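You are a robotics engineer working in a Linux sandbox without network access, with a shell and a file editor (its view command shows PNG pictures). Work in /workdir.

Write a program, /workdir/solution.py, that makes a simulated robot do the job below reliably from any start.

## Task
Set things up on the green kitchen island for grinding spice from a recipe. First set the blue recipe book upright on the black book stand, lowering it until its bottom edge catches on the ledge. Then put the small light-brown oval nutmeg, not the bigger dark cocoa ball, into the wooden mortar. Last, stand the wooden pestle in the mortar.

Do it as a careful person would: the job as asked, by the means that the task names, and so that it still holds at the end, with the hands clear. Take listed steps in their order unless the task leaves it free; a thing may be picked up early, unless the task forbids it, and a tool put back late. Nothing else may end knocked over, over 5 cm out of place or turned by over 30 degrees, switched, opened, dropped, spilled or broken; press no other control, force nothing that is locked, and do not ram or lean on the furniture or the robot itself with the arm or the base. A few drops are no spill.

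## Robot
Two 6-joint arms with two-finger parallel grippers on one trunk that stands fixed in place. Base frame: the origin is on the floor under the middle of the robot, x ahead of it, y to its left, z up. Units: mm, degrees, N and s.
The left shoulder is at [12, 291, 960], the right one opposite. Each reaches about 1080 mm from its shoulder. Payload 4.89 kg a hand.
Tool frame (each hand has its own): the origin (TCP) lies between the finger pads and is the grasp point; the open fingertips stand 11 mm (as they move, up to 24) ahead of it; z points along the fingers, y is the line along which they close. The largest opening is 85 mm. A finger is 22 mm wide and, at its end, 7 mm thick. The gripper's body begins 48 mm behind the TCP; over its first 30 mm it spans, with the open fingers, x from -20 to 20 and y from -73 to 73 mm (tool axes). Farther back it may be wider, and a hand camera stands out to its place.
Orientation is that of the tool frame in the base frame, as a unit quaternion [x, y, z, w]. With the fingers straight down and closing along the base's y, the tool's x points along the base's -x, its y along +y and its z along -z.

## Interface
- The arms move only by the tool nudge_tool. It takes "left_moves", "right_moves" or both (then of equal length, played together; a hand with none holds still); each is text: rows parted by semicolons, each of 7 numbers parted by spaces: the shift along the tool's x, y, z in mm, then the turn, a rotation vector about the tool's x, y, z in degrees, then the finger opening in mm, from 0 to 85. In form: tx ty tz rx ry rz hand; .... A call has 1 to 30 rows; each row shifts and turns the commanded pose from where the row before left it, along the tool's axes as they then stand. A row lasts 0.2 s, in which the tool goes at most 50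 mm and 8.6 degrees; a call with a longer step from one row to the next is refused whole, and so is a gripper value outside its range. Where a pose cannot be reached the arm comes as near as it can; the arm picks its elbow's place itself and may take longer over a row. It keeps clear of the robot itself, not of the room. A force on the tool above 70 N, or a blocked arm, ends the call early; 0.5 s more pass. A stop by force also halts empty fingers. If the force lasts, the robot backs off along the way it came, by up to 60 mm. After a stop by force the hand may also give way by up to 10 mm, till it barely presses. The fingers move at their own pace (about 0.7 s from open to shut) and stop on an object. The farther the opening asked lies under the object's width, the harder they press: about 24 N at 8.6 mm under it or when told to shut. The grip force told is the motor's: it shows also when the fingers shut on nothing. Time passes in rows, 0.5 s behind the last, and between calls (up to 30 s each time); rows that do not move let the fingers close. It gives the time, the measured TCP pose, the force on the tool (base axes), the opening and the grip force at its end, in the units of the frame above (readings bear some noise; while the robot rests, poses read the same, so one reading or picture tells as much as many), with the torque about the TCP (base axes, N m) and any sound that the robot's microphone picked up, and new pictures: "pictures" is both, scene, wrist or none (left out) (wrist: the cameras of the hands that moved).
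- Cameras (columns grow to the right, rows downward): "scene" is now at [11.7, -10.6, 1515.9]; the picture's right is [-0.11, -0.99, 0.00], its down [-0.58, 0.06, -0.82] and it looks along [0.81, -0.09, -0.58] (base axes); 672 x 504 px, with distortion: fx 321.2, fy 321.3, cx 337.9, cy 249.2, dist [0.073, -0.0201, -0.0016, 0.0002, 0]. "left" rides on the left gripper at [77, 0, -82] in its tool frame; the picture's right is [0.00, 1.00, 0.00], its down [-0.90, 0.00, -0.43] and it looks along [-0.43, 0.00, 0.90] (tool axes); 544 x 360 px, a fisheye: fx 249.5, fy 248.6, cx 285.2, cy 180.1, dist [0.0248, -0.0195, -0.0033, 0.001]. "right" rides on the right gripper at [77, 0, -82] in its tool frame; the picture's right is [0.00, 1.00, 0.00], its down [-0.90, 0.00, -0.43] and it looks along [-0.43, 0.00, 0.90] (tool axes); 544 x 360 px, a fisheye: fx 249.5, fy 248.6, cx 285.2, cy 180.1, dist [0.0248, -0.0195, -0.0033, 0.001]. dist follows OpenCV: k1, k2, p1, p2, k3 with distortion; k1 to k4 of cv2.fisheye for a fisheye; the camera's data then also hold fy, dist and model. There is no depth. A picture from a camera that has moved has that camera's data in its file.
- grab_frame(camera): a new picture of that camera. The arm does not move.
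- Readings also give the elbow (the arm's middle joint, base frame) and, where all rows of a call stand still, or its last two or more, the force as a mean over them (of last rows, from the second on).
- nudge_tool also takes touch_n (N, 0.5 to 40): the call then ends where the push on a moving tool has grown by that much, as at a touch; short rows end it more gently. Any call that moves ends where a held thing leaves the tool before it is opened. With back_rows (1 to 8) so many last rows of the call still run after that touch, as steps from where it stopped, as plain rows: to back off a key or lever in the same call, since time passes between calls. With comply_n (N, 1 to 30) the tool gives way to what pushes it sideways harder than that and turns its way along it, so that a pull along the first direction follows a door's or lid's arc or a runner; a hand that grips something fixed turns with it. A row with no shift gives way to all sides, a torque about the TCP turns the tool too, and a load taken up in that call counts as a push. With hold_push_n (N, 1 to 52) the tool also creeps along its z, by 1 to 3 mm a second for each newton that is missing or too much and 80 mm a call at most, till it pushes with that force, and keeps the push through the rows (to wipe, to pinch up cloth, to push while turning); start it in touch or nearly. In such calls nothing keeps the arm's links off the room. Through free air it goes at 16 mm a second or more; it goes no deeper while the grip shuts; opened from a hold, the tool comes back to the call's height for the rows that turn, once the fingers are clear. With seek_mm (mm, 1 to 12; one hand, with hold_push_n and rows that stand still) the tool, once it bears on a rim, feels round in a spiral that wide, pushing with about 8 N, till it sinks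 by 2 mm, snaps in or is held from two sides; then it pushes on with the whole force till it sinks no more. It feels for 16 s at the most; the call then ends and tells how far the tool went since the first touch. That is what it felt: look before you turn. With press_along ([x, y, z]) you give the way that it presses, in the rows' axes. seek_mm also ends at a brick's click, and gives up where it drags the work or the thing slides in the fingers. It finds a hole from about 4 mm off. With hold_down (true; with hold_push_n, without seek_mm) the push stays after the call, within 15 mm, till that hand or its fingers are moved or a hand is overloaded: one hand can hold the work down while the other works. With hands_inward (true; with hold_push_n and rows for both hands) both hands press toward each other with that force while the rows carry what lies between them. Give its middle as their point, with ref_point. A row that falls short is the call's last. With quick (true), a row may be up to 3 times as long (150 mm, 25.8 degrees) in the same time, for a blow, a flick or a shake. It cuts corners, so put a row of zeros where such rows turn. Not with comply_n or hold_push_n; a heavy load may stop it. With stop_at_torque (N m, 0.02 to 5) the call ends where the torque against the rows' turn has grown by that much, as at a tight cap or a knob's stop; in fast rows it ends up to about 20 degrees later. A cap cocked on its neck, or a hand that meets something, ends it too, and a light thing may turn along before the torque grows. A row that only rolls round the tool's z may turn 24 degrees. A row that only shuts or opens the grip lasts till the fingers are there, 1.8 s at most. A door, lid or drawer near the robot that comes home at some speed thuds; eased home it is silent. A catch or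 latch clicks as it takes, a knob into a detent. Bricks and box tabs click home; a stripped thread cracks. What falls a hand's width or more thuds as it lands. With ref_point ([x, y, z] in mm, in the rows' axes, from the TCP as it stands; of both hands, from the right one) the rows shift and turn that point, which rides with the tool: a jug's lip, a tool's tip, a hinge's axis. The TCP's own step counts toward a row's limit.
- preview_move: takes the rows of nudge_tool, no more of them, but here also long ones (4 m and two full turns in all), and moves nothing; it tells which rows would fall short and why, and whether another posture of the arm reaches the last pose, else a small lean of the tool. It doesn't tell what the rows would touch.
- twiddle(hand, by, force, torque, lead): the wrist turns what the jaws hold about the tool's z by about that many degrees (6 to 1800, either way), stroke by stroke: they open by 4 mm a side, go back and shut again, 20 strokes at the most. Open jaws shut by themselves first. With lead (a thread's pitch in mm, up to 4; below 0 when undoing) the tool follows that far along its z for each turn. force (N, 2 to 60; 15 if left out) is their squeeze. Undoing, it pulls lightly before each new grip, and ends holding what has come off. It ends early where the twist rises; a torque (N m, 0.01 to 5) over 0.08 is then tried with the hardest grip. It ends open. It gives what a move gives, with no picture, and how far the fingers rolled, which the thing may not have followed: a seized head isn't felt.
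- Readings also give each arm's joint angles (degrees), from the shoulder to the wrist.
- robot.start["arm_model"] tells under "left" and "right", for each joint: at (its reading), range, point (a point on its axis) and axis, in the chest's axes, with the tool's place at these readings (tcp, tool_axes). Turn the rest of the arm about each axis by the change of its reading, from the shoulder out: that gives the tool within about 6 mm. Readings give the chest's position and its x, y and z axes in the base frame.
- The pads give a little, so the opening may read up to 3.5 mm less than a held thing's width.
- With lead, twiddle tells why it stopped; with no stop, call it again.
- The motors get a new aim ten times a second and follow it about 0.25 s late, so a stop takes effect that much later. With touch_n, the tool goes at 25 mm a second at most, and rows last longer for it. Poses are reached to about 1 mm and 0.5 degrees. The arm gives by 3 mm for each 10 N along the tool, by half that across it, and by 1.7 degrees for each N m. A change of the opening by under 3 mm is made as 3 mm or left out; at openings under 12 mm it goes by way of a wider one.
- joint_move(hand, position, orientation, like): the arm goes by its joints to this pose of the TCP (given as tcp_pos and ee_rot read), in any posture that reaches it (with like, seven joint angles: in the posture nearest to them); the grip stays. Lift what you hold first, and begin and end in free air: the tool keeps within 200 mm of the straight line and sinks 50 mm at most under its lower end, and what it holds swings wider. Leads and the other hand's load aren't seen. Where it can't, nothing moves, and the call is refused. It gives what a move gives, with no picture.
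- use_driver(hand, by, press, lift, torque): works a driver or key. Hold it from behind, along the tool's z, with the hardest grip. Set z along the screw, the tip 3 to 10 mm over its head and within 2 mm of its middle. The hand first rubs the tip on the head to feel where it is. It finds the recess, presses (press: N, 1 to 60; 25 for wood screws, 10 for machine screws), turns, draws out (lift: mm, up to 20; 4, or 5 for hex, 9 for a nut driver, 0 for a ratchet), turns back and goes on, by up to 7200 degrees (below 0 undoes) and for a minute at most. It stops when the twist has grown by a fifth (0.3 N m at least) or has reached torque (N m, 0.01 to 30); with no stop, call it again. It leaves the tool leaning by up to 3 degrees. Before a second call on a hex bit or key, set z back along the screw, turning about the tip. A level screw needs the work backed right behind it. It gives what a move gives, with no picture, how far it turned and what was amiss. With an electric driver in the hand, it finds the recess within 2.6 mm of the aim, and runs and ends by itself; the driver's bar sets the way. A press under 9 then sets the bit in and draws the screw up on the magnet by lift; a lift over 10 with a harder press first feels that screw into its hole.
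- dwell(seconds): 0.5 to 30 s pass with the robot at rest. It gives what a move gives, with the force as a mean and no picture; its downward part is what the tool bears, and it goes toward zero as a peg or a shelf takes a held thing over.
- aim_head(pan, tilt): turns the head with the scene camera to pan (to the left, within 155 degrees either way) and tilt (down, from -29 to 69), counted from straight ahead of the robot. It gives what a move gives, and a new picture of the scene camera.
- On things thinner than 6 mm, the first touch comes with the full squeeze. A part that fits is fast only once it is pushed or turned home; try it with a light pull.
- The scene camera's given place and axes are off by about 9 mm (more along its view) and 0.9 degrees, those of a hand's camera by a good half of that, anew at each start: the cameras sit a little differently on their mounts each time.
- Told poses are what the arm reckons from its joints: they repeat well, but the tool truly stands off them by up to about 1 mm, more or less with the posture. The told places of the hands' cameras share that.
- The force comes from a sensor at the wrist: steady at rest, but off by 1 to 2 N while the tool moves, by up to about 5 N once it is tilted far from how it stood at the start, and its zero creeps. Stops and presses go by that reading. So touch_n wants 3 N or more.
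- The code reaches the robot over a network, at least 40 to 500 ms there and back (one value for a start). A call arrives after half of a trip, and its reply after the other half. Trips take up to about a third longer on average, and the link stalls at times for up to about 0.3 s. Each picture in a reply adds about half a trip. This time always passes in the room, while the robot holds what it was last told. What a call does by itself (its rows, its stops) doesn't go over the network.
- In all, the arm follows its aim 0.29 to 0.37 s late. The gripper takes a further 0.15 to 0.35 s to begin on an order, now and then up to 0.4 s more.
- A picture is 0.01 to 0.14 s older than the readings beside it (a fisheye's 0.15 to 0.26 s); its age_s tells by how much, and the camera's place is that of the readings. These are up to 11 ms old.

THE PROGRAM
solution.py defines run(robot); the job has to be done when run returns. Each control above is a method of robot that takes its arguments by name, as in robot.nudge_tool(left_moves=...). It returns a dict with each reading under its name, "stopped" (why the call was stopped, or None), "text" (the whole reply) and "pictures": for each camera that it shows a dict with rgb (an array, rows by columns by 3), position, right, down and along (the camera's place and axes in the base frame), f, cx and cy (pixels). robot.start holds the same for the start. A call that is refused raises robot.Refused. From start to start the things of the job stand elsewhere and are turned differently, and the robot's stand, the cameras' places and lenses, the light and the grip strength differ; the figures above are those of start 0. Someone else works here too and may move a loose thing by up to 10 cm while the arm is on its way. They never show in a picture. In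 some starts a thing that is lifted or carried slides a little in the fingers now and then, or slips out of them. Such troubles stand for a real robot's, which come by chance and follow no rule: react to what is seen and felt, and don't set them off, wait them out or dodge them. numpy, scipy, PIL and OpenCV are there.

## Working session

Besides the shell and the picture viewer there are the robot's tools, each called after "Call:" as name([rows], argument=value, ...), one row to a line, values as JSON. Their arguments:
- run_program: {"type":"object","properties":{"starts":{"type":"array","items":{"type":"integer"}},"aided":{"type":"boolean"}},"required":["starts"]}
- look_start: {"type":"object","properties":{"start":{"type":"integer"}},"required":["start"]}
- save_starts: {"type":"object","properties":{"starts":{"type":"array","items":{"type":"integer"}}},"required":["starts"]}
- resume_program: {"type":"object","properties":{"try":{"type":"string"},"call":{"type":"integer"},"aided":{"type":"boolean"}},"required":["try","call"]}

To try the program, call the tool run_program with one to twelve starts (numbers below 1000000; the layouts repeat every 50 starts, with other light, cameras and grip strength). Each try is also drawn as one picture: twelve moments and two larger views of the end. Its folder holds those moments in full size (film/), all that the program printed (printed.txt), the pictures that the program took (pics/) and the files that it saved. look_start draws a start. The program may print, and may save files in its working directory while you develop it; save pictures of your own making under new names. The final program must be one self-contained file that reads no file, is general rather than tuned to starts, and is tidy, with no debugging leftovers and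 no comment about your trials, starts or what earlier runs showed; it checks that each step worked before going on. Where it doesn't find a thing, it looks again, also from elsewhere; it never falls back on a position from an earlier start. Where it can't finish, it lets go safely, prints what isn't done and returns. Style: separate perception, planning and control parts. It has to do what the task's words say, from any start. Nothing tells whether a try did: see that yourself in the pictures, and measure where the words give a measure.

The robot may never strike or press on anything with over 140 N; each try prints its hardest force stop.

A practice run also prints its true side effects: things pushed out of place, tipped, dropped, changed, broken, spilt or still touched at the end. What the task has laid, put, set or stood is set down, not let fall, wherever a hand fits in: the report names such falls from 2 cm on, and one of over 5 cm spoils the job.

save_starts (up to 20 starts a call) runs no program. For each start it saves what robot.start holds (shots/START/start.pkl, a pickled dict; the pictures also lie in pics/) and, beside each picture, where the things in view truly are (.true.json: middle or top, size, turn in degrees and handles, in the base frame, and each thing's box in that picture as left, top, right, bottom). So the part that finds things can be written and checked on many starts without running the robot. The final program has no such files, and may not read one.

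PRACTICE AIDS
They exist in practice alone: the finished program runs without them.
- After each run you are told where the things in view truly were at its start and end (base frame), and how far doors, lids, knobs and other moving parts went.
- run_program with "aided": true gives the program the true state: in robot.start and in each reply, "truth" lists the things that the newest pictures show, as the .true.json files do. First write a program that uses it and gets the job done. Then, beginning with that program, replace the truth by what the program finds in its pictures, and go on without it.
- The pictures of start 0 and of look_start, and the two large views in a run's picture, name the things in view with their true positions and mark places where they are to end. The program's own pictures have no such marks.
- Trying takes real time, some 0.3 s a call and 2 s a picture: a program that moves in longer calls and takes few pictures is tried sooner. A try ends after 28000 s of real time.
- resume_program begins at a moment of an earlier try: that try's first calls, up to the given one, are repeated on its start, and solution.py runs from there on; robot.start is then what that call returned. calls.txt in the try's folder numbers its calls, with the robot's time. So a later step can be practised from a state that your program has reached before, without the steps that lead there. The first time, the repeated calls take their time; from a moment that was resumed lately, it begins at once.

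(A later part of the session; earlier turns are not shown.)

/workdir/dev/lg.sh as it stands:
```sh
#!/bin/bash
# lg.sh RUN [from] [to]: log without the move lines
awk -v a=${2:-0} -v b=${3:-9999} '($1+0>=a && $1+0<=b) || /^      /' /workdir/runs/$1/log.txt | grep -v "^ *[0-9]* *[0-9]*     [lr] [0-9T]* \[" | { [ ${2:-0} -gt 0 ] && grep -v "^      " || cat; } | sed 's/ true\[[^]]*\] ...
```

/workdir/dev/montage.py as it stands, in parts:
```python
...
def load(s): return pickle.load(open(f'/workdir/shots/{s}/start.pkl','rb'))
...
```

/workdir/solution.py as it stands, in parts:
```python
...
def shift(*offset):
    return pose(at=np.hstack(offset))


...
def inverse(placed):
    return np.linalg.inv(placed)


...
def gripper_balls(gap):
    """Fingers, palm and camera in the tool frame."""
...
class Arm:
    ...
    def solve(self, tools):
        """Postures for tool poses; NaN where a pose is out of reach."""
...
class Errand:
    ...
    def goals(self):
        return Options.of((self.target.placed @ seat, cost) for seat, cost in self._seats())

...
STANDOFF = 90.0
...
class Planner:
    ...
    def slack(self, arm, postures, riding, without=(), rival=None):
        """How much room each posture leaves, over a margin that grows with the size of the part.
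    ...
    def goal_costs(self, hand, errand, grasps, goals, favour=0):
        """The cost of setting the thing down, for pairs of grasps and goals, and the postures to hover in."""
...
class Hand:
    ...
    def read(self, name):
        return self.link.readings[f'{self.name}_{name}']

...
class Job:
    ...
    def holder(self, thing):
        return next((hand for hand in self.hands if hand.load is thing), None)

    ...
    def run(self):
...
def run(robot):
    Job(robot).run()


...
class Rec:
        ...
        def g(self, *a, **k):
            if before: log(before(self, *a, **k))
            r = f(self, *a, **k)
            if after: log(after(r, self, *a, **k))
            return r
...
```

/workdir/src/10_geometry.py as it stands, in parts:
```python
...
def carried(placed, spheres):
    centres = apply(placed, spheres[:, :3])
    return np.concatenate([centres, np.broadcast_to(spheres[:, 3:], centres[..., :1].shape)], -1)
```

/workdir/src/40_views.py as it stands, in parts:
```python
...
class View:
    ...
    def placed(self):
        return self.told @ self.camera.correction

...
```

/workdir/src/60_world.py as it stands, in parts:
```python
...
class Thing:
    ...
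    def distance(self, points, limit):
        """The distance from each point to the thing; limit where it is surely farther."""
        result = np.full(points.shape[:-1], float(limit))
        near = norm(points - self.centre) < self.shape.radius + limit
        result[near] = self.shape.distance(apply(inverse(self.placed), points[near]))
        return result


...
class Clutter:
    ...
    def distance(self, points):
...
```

View /workdir/runs/018_start33/film.png

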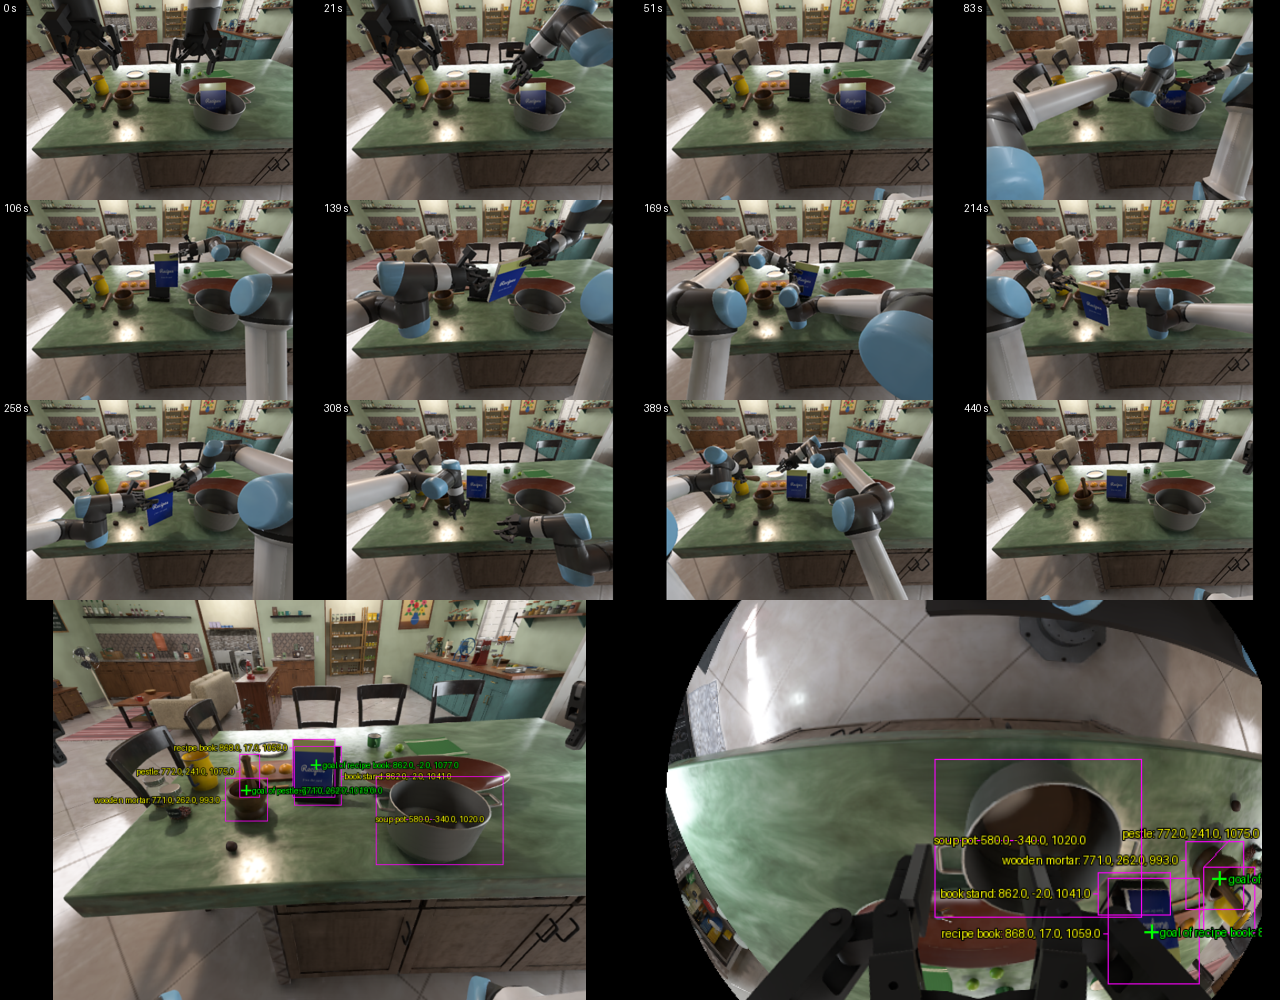

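```bash
cd /workdir; dev/lg.sh 018_start33 | head -90; for s in 30 32 37; do sed -n '/^ 2[6-9] \|^ 3[0-9] \|^ 4[0-4] /p' runs/018_start$s/log.txt | cut -c1-170; echo; done
```

```text
 0 0 SURVEY 
 26 51 chart 0.75/532 0.81/787 0.84/352 0.75/860 0.74/368 0.72/211
 mortar err[2 1 0] yaw-100.0 tilt0
 stand err[1 1 0] yaw-100.0 tilt0
 pot 
 book err[ 1 -1 1] yaw-90.0 tilt12
 pestle err[5 1 0] yaw-180.0 tilt9
 nutmeg err[2 1 0] yaw16.0 tilt0
 26 51 PICK_UP book
 26 51 grasp right cost46 gap40 at[46 0 94] z[-0.97 0. -0.26] phi-75 s1
 31 83 locate book v2 True [0.69/203] err[1 0 0] yaw-90.0 tilt12 up29
 34 92 SET_DOWN book
 34 92 goal at[ 0 -22 122] up12
 39 111 locate stand v2 True [0.67/114] err[2 0 0] yaw-100.0 tilt0 up0
 39 111 follow True [0.79/186 0.81/187] [-1.1 0.3 -0.1 -0.1 -1.5 -0.8] err[1 0 1] yaw-99.0 tilt9
 39 111 PASS_OVER book
 39 111 pass left cost55 gap40 at[-44 0 50] z[ 0.97 0. -0.26] phi75 s1
 45 131 follow True [0.49/127 0.51/130 0.51/130] [-1.4 -0.4 1.8 -0. -0.1 0.5] err[ 1 1 -1] yaw-61.0 tilt37
 45 131 pass left cost54 gap40 at[-44 0 50] z[ 0.97 0. -0.26] phi75 s-1
 47 139 follow True [0.65/228 0.65/230] [ 0.2 -0.4 0.5 -0.5 -0. -0.2] err[1 1 0] yaw-61.0 tilt37
 52 157 SET_DOWN book
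 52 157 goal at[-15 -7 122] up14
 56 169 locate stand v2 True [0.64/134] err[1 0 0] yaw-100.0 tilt0 up0
 56 169 follow True [0.70/158 0.71/158] [-2.4 0.7 2.1 0.6 -0.5 0.2] err[ 0 -1 0] yaw-93.0 tilt18
 56 169 PASS_OVER book
 56 169 pass right cost19 gap40 at[62 0 73] z[-0.97 0. -0.26] phi-75 s1
 61 190 follow True [0.82/200 0.82/200] [-0.2 -0.4 0.5 0.2 -0.6 0.4] err[ 1 -1 1] yaw-120.0 tilt18
 61 190 pass right cost17 gap40 at[62 0 73] z[-0.97 0. -0.26] phi-75 s1
 64 201 follow True [0.86/305 0.86/306] [-0.1 -0.2 -0. -0. -0. -0.1] err[ 1 -1 1] yaw-120.0 tilt18
 69 218 SET_DOWN book
 69 218 goal at[ 0 -22 122] up12
 73 227 locate stand v2 True [0.54/56 s0.56/56] err[ 1 -1 0] yaw-100.0 tilt0 up0
 73 227 follow True [0.55/189 0.67/184] [ 1.5 0.2 -0.2 -0.6 -3.6 -0.6] err[1 0 1] yaw-104.0 tilt10
 73 227 PASS_OVER book
 73 227 pass left cost55 gap40 at[-44 0 50] z[ 0.97 0. -0.26] phi75 s1
 77 242 follow True [0.75/180 0.74/180] [-0.3 0.1 -0.9 -0.5 -0.3 -0.6] err[3 0 0] yaw-60.0 tilt18
 77 242 pass left cost55 gap40 at[-44 0 50] z[ 0.97 0. -0.26] phi75 s-1
 80 253 follow True [0.80/288 0.80/288] [ 0.1 -0.1 0. 0.4 0. 0.3] err[1 0 1] yaw-60.0 tilt18
 85 271 SET_DOWN book
 85 271 goal at[-15 -7 122] up14
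 89 279 locate stand v2 True [0.72/135] err[ 0 -1 0] yaw-100.0 tilt0 up0
 89 279 follow True [0.81/178 0.82/180] [-1.5 0.3 0.3 0.1 0.2 0.4] err[ 1 -2 -1] yaw-82.0 tilt15
 89 279 goal at[-15 -7 122] up14
 92 283 locate stand v2 True [0.78/117] err[ 0 -1 0] yaw-100.0 tilt0 up0
 92 283 follow True [0.74/180 0.74/178] [-1.5 0.3 0.9 0.3 -0.8 -0. ] err[ 0 -3 0] yaw-91.0 tilt5
 92 283 goal at[-15 -7 122] up14
 96 287 locate stand v2 True [0.69/122] err[0 0 0] yaw-100.0 tilt0 up0
 96 287 follow True [0.73/168 0.75/168] [-0.5 -0.1 0.4 -0.1 0.2 0. ] err[ 0 -3 0] yaw-92.0 tilt4
100 293 locate book v2 True [0.40/241 s0.76/330 0.76/330] err[ 0 0 -1] yaw-100.0 tilt7 up24
100 293 PICK_UP nutmeg
100 293 grasp left cost19 gap46 at[16 0 0] z[-1. 0. 0.] phi-90 s-1
105 308 locate nutmeg v2 True [0.80/83] err[2 1 0] yaw16.0 tilt0 up90 pep-3/7.5
110 321 SET_DOWN nutmeg
110 321 goal at[ 0 21 51] up78
114 333 locate mortar v2 True [0.72/168] err[2 0 0] yaw-100.0 tilt0 up0 pep-3/6.0
114 333 goal at[ 0 21 51] up78
117 337 locate mortar v2 True [0.75/162] err[1 0 0] yaw-100.0 tilt0 up0 pep22/46.3
117 337 goal at[ 0 21 51] up78
121 345 locate mortar v2 True [0.63/119] err[ 1 -1 0] yaw-100.0 tilt0 up0 pep22/37.1
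125 351 locate nutmeg v2 True [0.44/52 s0.04/45 0.47/50] err[0 1 2] yaw90.0 tilt17 up78 pep24/74.8
125 351 PICK_UP pestle
125 351 grasp left cost20 gap50 at[ 8 -1 43] z[-0.7 0.12 -0.71] phi-45 s-1
131 374 locate pestle v2 True [0.76/128] err[3 0 0] yaw-180.0 tilt9 up90 pep24/60.8
134 384 SET_DOWN pestle
134 384 goal at[ 4 -22 135] up0
138 395 locate mortar v2 True [0.64/155] err[ 1 -1 0] yaw-100.0 tilt0 up0 pep21/61.4
138 395 follow True [0.36/93 0.38/89 0.60/77] [ 5.5 -0.2 -4.7 0.1 -16.7 -0. ] err[ 0 -1 0] yaw151.0 tilt40
138 395 goal at[ 4 -22 135] up0
141 404 locate mortar v2 True [0.78/136] err[ 1 -1 0] yaw-100.0 tilt0 up0 pep22/59.7
141 404 follow True [0.44/59 0.50/64 0.49/64] [-0.1 0.1 0.7 -0.2 -0.1 0.1] err[-1 0 -2] yaw-1.0 tilt87
141 404 goal at[ 4 -22 135] up0
145 412 locate mortar v2 True [0.74/167] err[ 1 -1 0] yaw-100.0 tilt0 up0 pep22/47.7
145 412 follow False [0.08/19 0.32/23 0.35/23] [ 0. -0. 0. -0. 0. -0.] err[-1 0 -1] yaw-1.0 tilt87
147 420 follow True [0.27/41 0.47/44 0.47/44] [-3.4 -0. 1. -0. 2.2 0. ] err[ 1 0 -1] yaw-1.0 tilt87
151 427 locate pestle v2 True [0.50/60 s0.26/56 0.52/67] err[-4 0 0] yaw-146.0 tilt90 up3 pep22/38.2
 26    56     l 19 [ 401  450 1352] g85.0/85.3 0.0N F[0.3, 0.0, -0.3] 
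 26    56 chart 0.77/494 0.61/715 0.83/330 0.73/789 0.80/410 0.84/168
 26    56 PICK_UP recipe book
 26    56   grasp right cost23 gap40 at[ 0  0 84] z[ 0.  0. -1.] phi0 s-1
 27    77     r 1 [ 401 -450 1350] g40.0/40.3 0.1N F[0.2, 0.2, 0.0] 
 28    82     r 19 [ 674 -342 1200] g40.0/40.3 0.1N F[0.1, -0.3, 0.9] 
 29    88     l 23 [ 486 -202 1266] g85.0/85.3 0.0N F[0.0, 0.7, 1.1] 
 31    88   locate recipe book v2 True [0.71/211] err[ 0 -2  0] true[ 588 -340 1048] yaw-90.0 tilt12 up30
 32    94     r 24T [ 633 -341 1130] g40.0/40.3 0.1N F[0.0, -0.4, 1.0] stopped in row 24 (right hand): the force on the tool changed by as much as was asked; the commande
 33    98     r 13 [ 674 -342 1199] g40.0/40.3 0.1N F[0.3, -0.1, 0.6] 
 33    98 PRINT Trying again: the fingers met something on their way to the recipe book.
 35    98   locate recipe book v2 True [0.68/224] err[ 1 -2 -1] true[ 588 -340 1048] yaw-90.0 tilt12 up29
 35    98 PICK_UP recipe book
 35    98   grasp right cost22 gap26 at[24  0 84] z[ 0.  0. -1.] phi0 s-1
 36   102     r 1 [ 674 -342 1199] g26.0/26.4 0.0N F[0.4, -0.2, 0.7] 
 37   104     r 5 [ 674 -366 1200] g26.0/26.4 0.2N F[0.2, -0.4, 0.4] 
 38   106     l 5 [ 489 -202 1265] g85.0/85.3 0.0N F[-0.4, 0.4, 0.7] 
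 40   106   locate recipe book v2 True [0.66/246] err[ 1 -2 -1] true[ 588 -340 1048] yaw-90.0 tilt12 up29
 41   113     r 24T [ 629 -366 1120] g26.0/26.4 0.0N F[0.8, -0.5, 1.0] 
 42   114     r 1 [ 629 -366 1120] g0.00/15.9 23.1N F[-1.6, -0.5, 1.7] 
 43   117     r 7 [ 624 -367 1145] g0.00/15.9 22.5N F[0.3, -0.5, -3.4] 
 43   117 SET_DOWN recipe book
 43   117   goal at[  0 -10 120] up18
 44   122     l 23 [ 400  450 1352] g85.0/85.3 0.1N F[0.4, 0.1, -0.1] 

 26    52     l 19 [ 400  450 1349] g85.0/85.2 0.1N F[0.0, 0.2, 0.1] 
 26    52 chart 0.81/431 0.70/739 0.78/349 0.68/820 0.90/379 0.86/253
 26    52 PICK_UP recipe book
 26    52   grasp left cost49 gap26 at[-62   0  84] z[ 0.87  0.   -0.5 ] phi60 s1
 27    72     l 1 [ 400  450 1349] g26.0/26.4 0.1N F[0.3, 0.1, 0.4] 
 28    79     l 28 [ 705 -198 1159] g26.0/26.4 0.1N F[2.3, -2.7, -1.1] 
 29    82     r 10 [ 549 -341 1216] g85.0/85.2 0.1N F[0.4, -1.7, -0.5] 
 31    82   locate recipe book v2 True [0.62/184] err[1 0 0] true[ 638 -340 1048] yaw-90.0 tilt12 up29
 32    88     l 24T [ 683 -265 1128] g26.0/26.4 0.0N F[2.6, -2.8, -1.1] stopped in row 23 (left hand): the force on the tool changed by as much as was asked; the commande
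 33    91     l 12 [ 702 -200 1159] g26.0/26.4 0.0N F[1.8, -2.5, -1.6] 
 33    91 PRINT Trying again: the fingers met something on their way to the recipe book.
 35    91   locate recipe book v2 True [0.59/160 s0.59/160] err[1 1 0] true[ 638 -340 1048] yaw-90.0 tilt12 up29
 35    91 PICK_UP recipe book
 35    91   grasp left cost48 gap40 at[-46   0 102] z[ 0.87  0.   -0.5 ] phi60 s1
 36    97     l 1 [ 702 -200 1159] g40.0/40.4 0.1N F[2.0, -2.7, -1.2] 
 37    99     l 5 [ 711 -214 1176] g40.0/40.4 0.0N F[1.8, -2.5, -1.7] 
 38   101     r 5 [ 549 -339 1216] g85.0/85.2 0.1N F[0.9, -2.0, -0.6] 
 40   101   locate recipe book v2 True [0.56/199 s0.59/185] err[1 1 0] true[ 638 -340 1048] yaw-90.0 tilt12 up29
 41   109     l 24T [ 688 -293 1138] g40.0/40.4 0.0N F[2.4, -2.1, -1.4] 
 42   111     l 1 [ 688 -294 1138] g0.00/16.0 28.2N F[1.9, -1.7, -1.2] 
 43   113     l 7 [ 685 -289 1162] g0.00/16.0 27.9N F[2.1, -2.5, -5.0] 
 43   113 SET_DOWN recipe book
 43   113   goal at[  0 -10 120] up18
 44   124     l 27 [ 727  -66 1292] g0.00/16.0 27.6N F[3.3, -1.7, -5.5] 

 26    52     l 19 [ 400  450 1348] g85.0/85.3 0.0N F[0.5, 1.2, 0.5] 
 26    52 chart 0.80/480 0.77/709 0.70/338 0.72/811 0.86/399 0.88/180
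 26    52 PICK_UP recipe book
 26    52   grasp right cost22 gap40 at[ 0  0 84] z[ 0.  0. -1.] phi0 s1
 27    74     r 1 [ 400 -450 1351] g40.0/40.5 0.1N F[-0.3, 0.0, -0.7] 
 28    79     r 19 [ 675 -341 1201] g40.0/40.5 0.1N F[0.3, 0.1, 0.6] 
 29    84     l 23 [ 488 -202 1268] g85.0/85.3 0.0N F[0.3, 1.1, 0.1] 
 31    84   locate recipe book v2 True [0.75/206] err[ 2 -1 -1] true[ 588 -340 1048] yaw-90.0 tilt12 up29
 32    90     r 24T [ 635 -340 1129] g40.0/40.5 0.1N F[0.7, 1.2, 1.4] stopped in row 24 (right hand): the force on the tool changed by as much as was asked; the commanded
 33    94     r 13 [ 675 -341 1199] g40.0/40.5 0.0N F[0.1, 1.0, -0.2] 
 33    94 PRINT Trying again: the fingers met something on their way to the recipe book.
 35    94   locate recipe book v2 True [0.76/241] err[ 3 -1 -2] true[ 588 -340 1048] yaw-90.0 tilt12 up28
 35    94 PICK_UP recipe book
 35    94   grasp right cost21 gap26 at[-24   0  84] z[ 0.  0. -1.] phi0 s1
 36    98     r 1 [ 675 -341 1199] g26.0/26.5 0.1N F[0.1, 1.2, 0.0] 
 37    99     r 5 [ 674 -315 1199] g26.0/26.5 0.1N F[0.6, 0.2, 0.2] 
 38   102     l 7 [ 430 -151 1342] g85.0/85.3 0.1N F[1.2, 1.7, 0.6] 
 40   102   locate recipe book v2 True [0.76/222] err[ 2  0 -2] true[ 588 -340 1048] yaw-90.0 tilt12 up29
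 41   108     r 24T [ 631 -316 1120] g26.0/26.5 0.0N F[0.3, 0.5, 0.6] 
 42   110     r 1 [ 630 -316 1121] g0.00/15.9 35.2N F[-2.4, -0.2, 2.5] 
 43   112     r 7 [ 624 -317 1144] g0.00/15.9 34.7N F[0.0, 0.2, -3.5] 
 43   112 SET_DOWN recipe book
 43   112   goal at[  0 -10 120] up18
 44   119     r 30 [ 585 -248 1360] g0.00/15.9 34.8N F[0.4, 0.4, -4.3] 
```

```bash
cd /workdir; cat dev/replay.py; cat dev/mem.py; cat dev/t7.py; cat dev/load.py
```

```text
"""Offline helpers for recorded tries."""
from load import *
exec(open('/workdir/dev/tail.py').read())
class End(BaseException): pass
def unpack(r):
    r=dict(r); r['pictures']={k:dict(p,rgb=cv2.imdecode(p['rgb'],1)) for k,p in r['pictures'].items()}; return r
def record(d): return pickle.load(open(f'/workdir/runs/{d}/rec.pkl','rb'))
class Try:
    """Calibrated views and truth of a recorded try."""
    def __init__(s,d):
        s.C=record(d); s.R=[]; s.truths=[]; r={}; tr={}
        for n,kw,x in s.C:
            r={**r,**x}; s.R.append(r); tr={**tr,**{t['name']:t for t in x.get('truth') or []}}; s.truths.append(tr)
        s.cams={h:Camera(s.C[0][2]['pictures'][h]) for h in ARMS}
        s.shots=[i for i,(n,kw,x) in enumerate(s.C) if n=='grab_frame']; s.survey=s.shots[:2*len(SURVEY)]
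        for h in ARMS:
            I=[i for i in s.survey if s.C[i][1]['camera']==h]; V=[s.view(i) for i in I]; learn_table_colour(V); calibrate(V,s.tool(I[-1],h))
    def tool(s,i,h): r=s.R[i]; return pose(Rotation.from_quat(r[h+'_ee_rot']).as_matrix(),r[h+'_tcp_pos'])
    def view(s,i):
        h=s.C[i][1]['camera']; r=s.R[i]
        body=np.vstack([a.balls(np.delete(r[k+'_joint angles'],2),gripper_balls(r[k+'_finger_gap'])) for k,a in ARMS.items()])
        return View(unpack(s.C[i][2])['pictures'][h],s.cams[h],body)
    def world(s):
        w=World(); w.chart([s.view(i) for i in s.survey]); return w
def overlay(v,things,w,label='',sc=.88):
    im=np.ascontiguousarray((255*(v.rgb[:,:,::-1]/255)**.7).astype(np.uint8)); im[v.uncovered<.5]=im[v.uncovered<.5]*[1,.7,1]
    im=cv2.resize(im,None,fx=sc,fy=sc,interpolation=cv2.INTER_AREA)
    for t in things:
        P,O,Cn=visible_outline(t.shape,t.placed,v,w.known(t,w.nutmeg))
        if not len(P): continue
        n,f,c=trace(v,P,O,lambda at:colour_match(v,Cn,at),2.5); g=c*ramp(abs(f),2,1)
        for p,k in zip(v.project(P),g): cv2.circle(im,tuple(((p+.5)*sc).astype(int)),1,(0,int(255*k),int(255*(1-k))),-1)
        label+=f' {g.mean():.2f}'
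    cv2.putText(im,label,(5,20),0,.6,(0,255,255),2); return im
def show(ims,n=3): cv2.imwrite('/workdir/view/a.png',grid(ims,n))
def true_world(T,i,w):
    """Puts the things of w where the truth has them at call i (book and pestle by fitting from a rough pose)."""
    tr=T.truths[i]; s=tr['book stand']; w.stand.placed=shift(s['centre'][:2],940)@turn(Z,s['yaw']); w.mortar.placed=shift(tr['wooden mortar']['centre'][:2],940)
    b=tr['recipe book']
    if norm(np.subtract(b['centre'],s['centre']))<80:
        w.book.placed=shift(b['centre'])@turn(Z,b['yaw'])@turn(X,-(18+b['tilt']*(1 if b['centre'][2]<1062 else -1)))
    p=tr['pestle']
    if abs(p['centre'][2]-1075)<3: w.pestle.placed=shift(p['centre'])
    n=tr['nutmeg']; w.nutmeg.placed=frame(heading(n['yaw']),Z,n['centre'])
"""Plays a recorded try back into its own solution.py and tells the peak memory."""
import sys,pickle,cv2,resource,importlib.util,numpy as np
d=f'/workdir/runs/{sys.argv[1]}'
src=open(d+'/solution.py').read().split('# ---- development tail')[0]
import types; M=types.ModuleType('m'); sys.modules['m']=M; exec(compile(src,'s','exec'),M.__dict__)
C=pickle.load(open(d+'/rec.pkl','rb'))
def unpack(r):
    r=dict(r); r['pictures']={k:dict(p,rgb=cv2.imdecode(p['rgb'],1)) for k,p in r['pictures'].items()}; return r
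class R:
    Refused=KeyError; start=unpack(C[0][2]); i=0; peak=0
    def __getattr__(s,n):
        def f(**k):
            s.i+=1; p=resource.getrusage(0).ru_maxrss//1024
            assert C[s.i][0]==n,(s.i,n,C[s.i][0]); return unpack(C[s.i][2])
        return f
M.run(R()); print('end',resource.getrusage(0).ru_maxrss//1024)
from load import *
np.set_printoptions(suppress=True,linewidth=170,precision=1)
class H:
    def __init__(s,n):
        s.name=n; s.arm=ARMS[n]; s.posture=s.arm.solve(frame(-Z,-X,[400,450*s.arm.side,1350])); s.load=None; s.hold=None; s.gap=85
    def riding(s):
        b=gripper_balls(s.gap); return b if s.load is None else np.vstack([b,carried(s.hold,s.load.shape.cover)])
    def balls(s): return s.arm.balls(s.posture,s.riding())
def world(d):
    w=World(); w.peppercorns=heading(37*int(d.split('start')[1])); D=pickle.load(open(d+'/world.pkl','rb')); w.clutter.full=D['full']; w.clutter.top=D['top']
    for t,p in zip(w.things,D['placed']): t.placed=p
    return w
def gdesc(g): z=g[:3,2]; return f"phi{math.degrees(math.atan2(z[0],-z[2])):.0f} a{g[0,3]:.0f} d{115-g[2,3]:.0f} s{g[1,1]:.0f}"
if __name__=='__main__':
  for d in dirs():
    s=int(d.split('start')[1])
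    if len(sys.argv)>1 and s not in eval(sys.argv[1]): continue
    w=world(d); P=Planner(w); out=f'{s:2d}'
    for E in (BookErrand,NutmegErrand,PestleErrand):
        e=E(w); hs=[H('left'),H('right')]; t=time.time(); other=lambda h:hs[h is hs[0]]
        try:
            g=P.choose_grasp(hs,e); h=g.hand; out+=f' | {h.name[0]} {g.cost:.0f} g{g.gap} '+(gdesc(g.grasp) if E is BookErrand else '')
            h.gap=g.gap; P.route(h,h.arm.solve(e.thing.placed@g.grasp@shift(0,0,-STANDOFF)),other(h).balls())
            h.load=e.thing; h.hold=inverse(g.grasp); h.gap=e.narrow+5; h.posture=h.arm.solve(shift(0,0,25)@e.thing.placed@g.grasp)
            for k in range(3):
                try: goal=P.choose_goal(h,e); G=e.goals(); c=(P.goal_costs(h,e,inverse(h.hold),G.poses)[0]+G.costs).min(); break
                except NoWay:
                    if not e.can_pass: raise
                q,g=P.choose_pass(h,other(h),e); P.route(h,q,other(h).balls(),e.swing); T=h.arm.tool(q)@h.hold; out+=f' pass {g.cost:.0f} '+gdesc(g.grasp)
                h.load=None; h.posture=H(h.name).posture; h=g.hand; h.load=e.thing; h.hold=inverse(g.grasp); h.gap=15; h.posture=h.arm.solve(T@g.grasp)
            q=h.arm.solve(goal@shift(e.hover)@inverse(h.hold)); r=P.route(h,q,other(h).balls(),e.swing); e.thing.placed=goal
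            out+=f' ->{c:.0f} L{len(r)}/{sum(len(x) for x,_ in r)*4} sl{min([x.min() for _,x in r]+[99]):.0f} t{time.time()-t:.0f}'
        except Trouble as x: out+=f' !!{x}'; e.thing.placed=e.goals().poses[0]
    print(out,flush=True)
import sys,glob,pickle,time; sys.path.insert(0,'/workdir/dev')
import types
for f in sorted(glob.glob('/workdir/src/[1-9]*.py')): exec(compile(open(f).read(),f,'exec'))
from zoom import grid
ARMS={'left':Arm(1),'right':Arm(-1)}
def dirs(pat='00[89]'): return sorted(glob.glob(f'/workdir/runs/{pat}_*'),key=lambda d:int(d.split('start')[1]))
def survey(d):
    sh=pickle.load(open(d+'/shots.pkl','rb')); cams={}; V=[]
    for p in sh:
        c=cams.setdefault(p['cam'],Camera(p))
        v=View(p,c,np.vstack([a.balls(a.solve(p['tool'][h]),gripper_balls(85)) for h,a in ARMS.items()])); v.cam=p['cam']; v.tool=p['tool'].get(p['cam']); V.append(v)
    tr=sh[-1]['truth']; T={}
    bk=np.array(tr['recipe book']['centre']); T['book']=shift(bk)@turn(Z,-90)@turn(X,-30); T['pot']=shift(bk[0]-58,bk[1],940)
    st=tr['book stand']; T['stand']=shift(st['centre'][:2],940)@turn(Z,st['yaw']); T['mortar']=shift(tr['wooden mortar']['centre'][:2],940)
    T['pestle']=frame(-X,Z,tr['pestle']['centre']); T['nutmeg']=frame(heading(tr['nutmeg']['yaw']),Z,tr['nutmeg']['centre'])
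    return V,cams,T
```

```bash
cd /workdir; cat > dev/play.py <<'EOF'
"""play(run, n): plays a recorded try through its own solution.py until call n is done and the next is asked; gives module and job."""
import sys,pickle,cv2,types,numpy as np
np.set_printoptions(suppress=True,linewidth=170,precision=1)
class End(BaseException): pass
def unpack(r):
    r=dict(r); r['pictures']={k:dict(p,rgb=cv2.imdecode(p['rgb'],1)) for k,p in r['pictures'].items()}; return r
def module(path):
    src=open(path).read().split('# ---- development tail')[0]
    M=types.ModuleType('m'); sys.modules['m']=M; exec(compile(src,'s','exec'),M.__dict__); return M
def play(run,n,M=None):
    d=f'/workdir/runs/{run}'; M=M or module(d+'/solution.py'); C=pickle.load(open(d+'/rec.pkl','rb'))
    class R:
        Refused=KeyError; start=unpack(C[0][2]); i=0
        def __getattr__(s,name):
            def f(**k):
                if s.i>=n: raise End
                s.i+=1; assert C[s.i][0]==name,(s.i,name,C[s.i][0]); return unpack(C[s.i][2])
            return f
    job=M.Job(R()); f0=M.Job.carry_out
    def co(j,e): j.errand=e; return f0(j,e)
    M.Job.carry_out=co
    try: job.run()
    except End: pass
    return M,job
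EOF
cat > dev/t30.py <<'EOF'
from play import *
M,job=play(sys.argv[1],int(sys.argv[2])); globals().update({k:v for k,v in M.__dict__.items() if not k.startswith('__')})
e=job.errand; h=job.holder(e.thing); P=job.planner; G=e.goals(); g=inverse(h.hold)
print('bearable',e.bearable,'leeway',P.leeway, 'grasp',g[:3,3])
for goal,c in zip(G.poses,G.costs):
    tools=goal@g; st=[goal@shift(e.hover*p)@g for p in (.1,.5,1)]; q=h.arm.solve(np.stack([tools,*st,tools@shift(0,0,-STANDOFF)]))
    sl=[P.slack(h.arm,x[None],gripper_balls(gap),[e.thing])[0] for x,gap in zip(q,[25,15,15,15,25])]
    print((inverse(e.target.placed)@goal)[:3,3],round(c,1),'elbow',q[:,2],'sl',np.array(sl),P.goal_costs(h,e,g,goal[None])[0])
EOF
cd dev; python t30.py 018_start33 39; python t30.py 018_start33 56
```

```text
bearable 80 leeway 0 grasp [45.7 -0.3 95. ]
[  0.   -4.8 118.2] 0.0 elbow [nan nan nan nan nan] sl [-inf -inf -inf -inf -inf] [inf]
[  0.  -10.4 119.8] 2.4 elbow [nan nan nan nan nan] sl [-inf -inf -inf -inf -inf] [inf]
[  0.  -16.  121.2] 4.8 elbow [56.8 56.3 54.3 51.6  nan] sl [-3.7  0.5 11.7 26.2 -inf] [inf]
[  0.  -21.8 122.2] 7.2 elbow [59.9 59.5 57.7 55.3  nan] sl [ 4.5  8.5 18.9 32.7 -inf] [inf]
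[ 12.   -4.8 118.2] 12.0 elbow [nan nan nan nan nan] sl [-inf -inf -inf -inf -inf] [inf]
[-12.   -4.8 118.2] 12.0 elbow [nan nan nan nan nan] sl [-inf -inf -inf -inf -inf] [inf]
[ 10.1  -4.8 119.8] 30.4 elbow [nan nan nan nan nan] sl [-inf -inf -inf -inf -inf] [inf]
[-13.9  -4.8 119.8] 30.4 elbow [nan nan nan nan nan] sl [-inf -inf -inf -inf -inf] [inf]
[ 13.9  -4.8 119.8] 30.4 elbow [58.  57.5 55.5 52.8  nan] sl [-3.4 -1.5  8.3 21.9 -inf] [inf]
[-10.1  -4.8 119.8] 30.4 elbow [54.8 54.3 52.2 49.4  nan] sl [-10.3  -7.2   5.2  20.8  -inf] [inf]
[  9.2  -7.  121.5] 49.6 elbow [ nan  nan  nan  nan 25.1] sl [-inf -inf -inf -inf 27.6] [inf]
[-14.8  -7.  121.5] 49.6 elbow [ nan  nan  nan  nan 26.6] sl [-inf -inf -inf -inf 15.8] [inf]
[ 14.8  -7.  121.5] 49.6 elbow [63.5 63.1 61.5 59.4 72.3] sl [-14.  -11.1   1.   16.3  29.8] [inf]
[ -9.2  -7.  121.5] 49.6 elbow [60.3 60.  58.3 56.2 70.4] sl [-18.1 -15.2  -3.3  12.1  20.7] [inf]
[ 12.2  -1.9 120.8] 86.0 elbow [nan nan nan nan nan] sl [-inf -inf -inf -inf -inf] [inf]
[-19.8  -1.9 120.8] 86.0 elbow [nan nan nan nan nan] sl [-inf -inf -inf -inf -inf] [inf]
[ 19.8  -1.9 120.8] 86.0 elbow [62.7 62.3 60.6 58.4 71.7] sl [-17.5 -14.5  -2.4  13.1  26.8] [inf]
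[-12.2  -1.9 120.8] 86.0 elbow [58.5 58.1 56.4 54.  69.2] sl [-22.9 -19.9  -7.7   7.9  15.1] [inf]
[ 22.2  -1.9 120.8] 96.0 elbow [nan nan nan nan nan] sl [-inf -inf -inf -inf -inf] [inf]
[-29.8  -1.9 120.8] 96.0 elbow [nan nan nan nan nan] sl [-inf -inf -inf -inf -inf] [inf]
[ 29.8  -1.9 120.8] 96.0 elbow [64.  63.5 61.9 59.6 72.4] sl [-15.2 -12.2  -0.1  15.2  31.2] [inf]
[-22.2  -1.9 120.8] 96.0 elbow [57.1 56.7 54.9 52.5 68.2] sl [-23.9 -21.   -8.9   6.5  12.2] [inf]
bearable 80 leeway 0 grasp [-45.4   0.7  52.8]
[  0.   -4.8 118.2] 0.0 elbow [nan nan nan nan nan] sl [-inf -inf -inf -inf -inf] [inf]
[  0.  -10.4 119.8] 2.4 elbow [nan nan nan nan nan] sl [-inf -inf -inf -inf -inf] [inf]
[  0.  -16.  121.2] 4.8 elbow [nan nan nan nan nan] sl [-inf -inf -inf -inf -inf] [inf]
[  0.  -21.8 122.2] 7.2 elbow [nan nan nan nan nan] sl [-inf -inf -inf -inf -inf] [inf]
[ 12.   -4.8 118.2] 12.0 elbow [nan nan nan nan nan] sl [-inf -inf -inf -inf -inf] [inf]
[-12.   -4.8 118.2] 12.0 elbow [nan nan nan nan nan] sl [-inf -inf -inf -inf -inf] [inf]
[ 10.1  -4.8 119.8] 30.4 elbow [nan nan nan nan nan] sl [-inf -inf -inf -inf -inf] [inf]
[-13.9  -4.8 119.8] 30.4 elbow [nan nan nan nan nan] sl [-inf -inf -inf -inf -inf] [inf]
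[ 13.9  -4.8 119.8] 30.4 elbow [nan nan nan nan nan] sl [-inf -inf -inf -inf -inf] [inf]
[-10.1  -4.8 119.8] 30.4 elbow [nan nan nan nan nan] sl [-inf -inf -inf -inf -inf] [inf]
[  9.2  -7.  121.5] 49.6 elbow [34.4 33.6 30.  24.8 15.8] sl [-7.5 -5.7 -4.9 -2.2 34.4] [inf]
[-14.8  -7.  121.5] 49.6 elbow [31.2 30.3 26.3 20.   nan] sl [-0.4  3.1  4.1  5.6 -inf] [inf]
[ 14.8  -7.  121.5] 49.6 elbow [nan nan nan nan nan] sl [-inf -inf -inf -inf -inf] [inf]
[ -9.2  -7.  121.5] 49.6 elbow [nan nan nan nan nan] sl [-inf -inf -inf -inf -inf] [inf]
[ 12.2  -1.9 120.8] 86.0 elbow [34.  33.2 29.4 23.8 16.2] sl [-9.5 -9.1 -8.6 -8.  28.2] [inf]
[-19.8  -1.9 120.8] 86.0 elbow [29.7 28.7 24.2 16.9  nan] sl [ 2.7  3.6  4.2  5.3 -inf] [inf]
[ 19.8  -1.9 120.8] 86.0 elbow [nan nan nan nan nan] sl [-inf -inf -inf -inf -inf] [inf]
[-12.2  -1.9 120.8] 86.0 elbow [nan nan nan nan nan] sl [-inf -inf -inf -inf -inf] [inf]
[ 22.2  -1.9 120.8] 96.0 elbow [35.1 34.3 30.7 25.4 19.3] sl [-9.5 -9.1 -8.6 -8.6 23.9] [inf]
[-29.8  -1.9 120.8] 96.0 elbow [28.  27.  22.1 13.6  nan] sl [ 8.7 12.8 13.5 14.7 -inf] [inf]
[ 29.8  -1.9 120.8] 96.0 elbow [nan nan nan nan nan] sl [-inf -inf -inf -inf -inf] [inf]
[-22.2  -1.9 120.8] 96.0 elbow [nan nan nan nan nan] sl [-inf -inf -inf -inf -inf] [inf]
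```

```bash
cd /workdir/dev; cat > t31.py <<'EOF'
from play import *
for run,hn in (('018_start30','right'),('018_start37','right'),('018_start32','left')):
    M,job=play(run,32); globals().update({k:v for k,v in M.__dict__.items() if not k.startswith('__')})
    h=[h for h in job.hands if h.name==hn][0]; w=job.world
    C=pickle.load(open(f'/workdir/runs/{run}/rec.pkl','rb')); tr={t['name']:t for c in C[:33] for t in c[2].get('truth') or []}
    print(run,'pot',w.pot.placed[:3,3],tr.get('soup pot',{}).get('centre'),'book',w.book.placed[:3,3],tr['recipe book']['centre'],C[32][2]['stopped'])
    b=gripper_balls(h.gap); B=carried(h.tool,b)
    for t in (w.pot,w.book):
        d=t.distance(B[:,:3],130)-B[:,3]; I=np.argsort(d)[:4]; print(t.name,[(b[i].round(0).tolist(),B[i,:3].round(0).tolist(),round(d[i],1)) for i in I])
    print('tool in book',(inverse(w.book.placed)@h.tool)[:3,3])
EOF
python t31.py
```

```text
Traceback (most recent call last):
  File "/workdir/dev/t31.py", line 5, in <module>
    C=pickle.load(open(f'/workdir/runs/{run}/rec.pkl','rb')); tr={t['name']:t for c in C[:33] for t in c[2].get('truth') or []}
                  ~~~~^^^^^^^^^^^^^^^^^^^^^^^^^^^^^^^^^^^^^
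FileNotFoundError: [Errno 2] No such file or directory: '/workdir/runs/<function run at 0x7fc953264a40>/rec.pkl'
```

```bash
cd /workdir/dev; sed -i 's/for run,hn/for rn,hn/; s/play(run,32)/play(rn,32)/; s/{run}/{rn}/; s/print(run,/print(rn,/' t31.py; python t31.py
```

```text
018_start30 pot [ 530.3 -341.3  940.3] [530.0, -340.0, 1020.0] book [ 588.  -341.7 1047.9] [588.0, -340.0, 1048.0] stopped in row 24 (right hand): the force on the tool changed by as much as was asked; the commanded pose now lies on the row's line, as far along as the tool got
pot [([-8.0, -24.0, 19.0, 4.0], [644.0, -333.0, 1102.0], np.float64(6.2)), ([8.0, -24.0, 19.0, 4.0], [644.0, -348.0, 1102.0], np.float64(6.2)), ([0.0, -24.0, 19.0, 4.0], [644.0, -341.0, 1102.0], np.float64(6.4)), ([-8.0, -24.0, 11.0, 4.0], [648.0, -333.0, 1108.0], np.float64(6.9))]
recipe book [([-8.0, -24.0, 19.0, 4.0], [644.0, -333.0, 1102.0], np.float64(10.7)), ([-8.0, -24.0, 11.0, 4.0], [648.0, -333.0, 1108.0], np.float64(10.7)), ([-8.0, -24.0, 4.0, 4.0], [652.0, -333.0, 1115.0], np.float64(10.7)), ([-8.0, -24.0, -4.0, 4.0], [656.0, -333.0, 1122.0], np.float64(10.7))]
tool in book [-0.8 -1.1 93.8]
018_start37 pot [ 532.6 -341.5  940.1] [530.0, -340.0, 1020.0] book [ 590.3 -340.8 1047.2] [588.0, -340.0, 1048.0] stopped in row 24 (right hand): the force on the tool changed by as much as was asked; the commanded pose now lies on the row's line, as far along as the tool got
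pot [([8.0, 24.0, 19.0, 4.0], [646.0, -333.0, 1101.0], np.float64(6.4)), ([-8.0, 24.0, 19.0, 4.0], [646.0, -348.0, 1101.0], np.float64(6.5)), ([0.0, 24.0, 19.0, 4.0], [646.0, -340.0, 1101.0], np.float64(6.6)), ([8.0, 24.0, 11.0, 4.0], [650.0, -333.0, 1108.0], np.float64(6.9))]
recipe book [([-8.0, 24.0, -11.0, 4.0], [661.0, -348.0, 1128.0], np.float64(11.2)), ([0.0, 24.0, -11.0, 4.0], [661.0, -340.0, 1128.0], np.float64(11.3)), ([8.0, 24.0, -11.0, 4.0], [661.0, -333.0, 1128.0], np.float64(11.3)), ([-8.0, 24.0, -4.0, 4.0], [657.0, -348.0, 1121.0], np.float64(11.3))]
tool in book [-0.3 -0.7 93.4]
018_start32 pot [ 581.6 -340.7  940.1] [580.0, -340.0, 1020.0] book [ 639.2 -340.  1048. ] [638.0, -340.0, 1048.0] stopped in row 23 (left hand): the force on the tool changed by as much as was asked; the commanded pose now lies on the row's line, as far along as the tool got
pot [([8.0, 17.0, 20.0, 4.0], [690.0, -279.0, 1106.0], np.float64(1.8)), ([8.0, 17.0, 13.0, 4.0], [692.0, -273.0, 1109.0], np.float64(5.1)), ([0.0, 17.0, 20.0, 4.0], [693.0, -283.0, 1111.0], np.float64(7.4)), ([8.0, 17.0, 5.0, 4.0], [694.0, -266.0, 1112.0], np.float64(9.2))]
recipe book [([-8.0, 17.0, -10.0, 4.0], [704.0, -260.0, 1130.0], np.float64(4.3)), ([-8.0, 17.0, -2.0, 4.0], [702.0, -267.0, 1127.0], np.float64(4.3)), ([0.0, 17.0, -2.0, 4.0], [699.0, -263.0, 1121.0], np.float64(4.3)), ([8.0, 17.0, -2.0, 4.0], [695.0, -259.0, 1116.0], np.float64(4.4))]
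tool in book [-74.5  -0.5  92. ]
```

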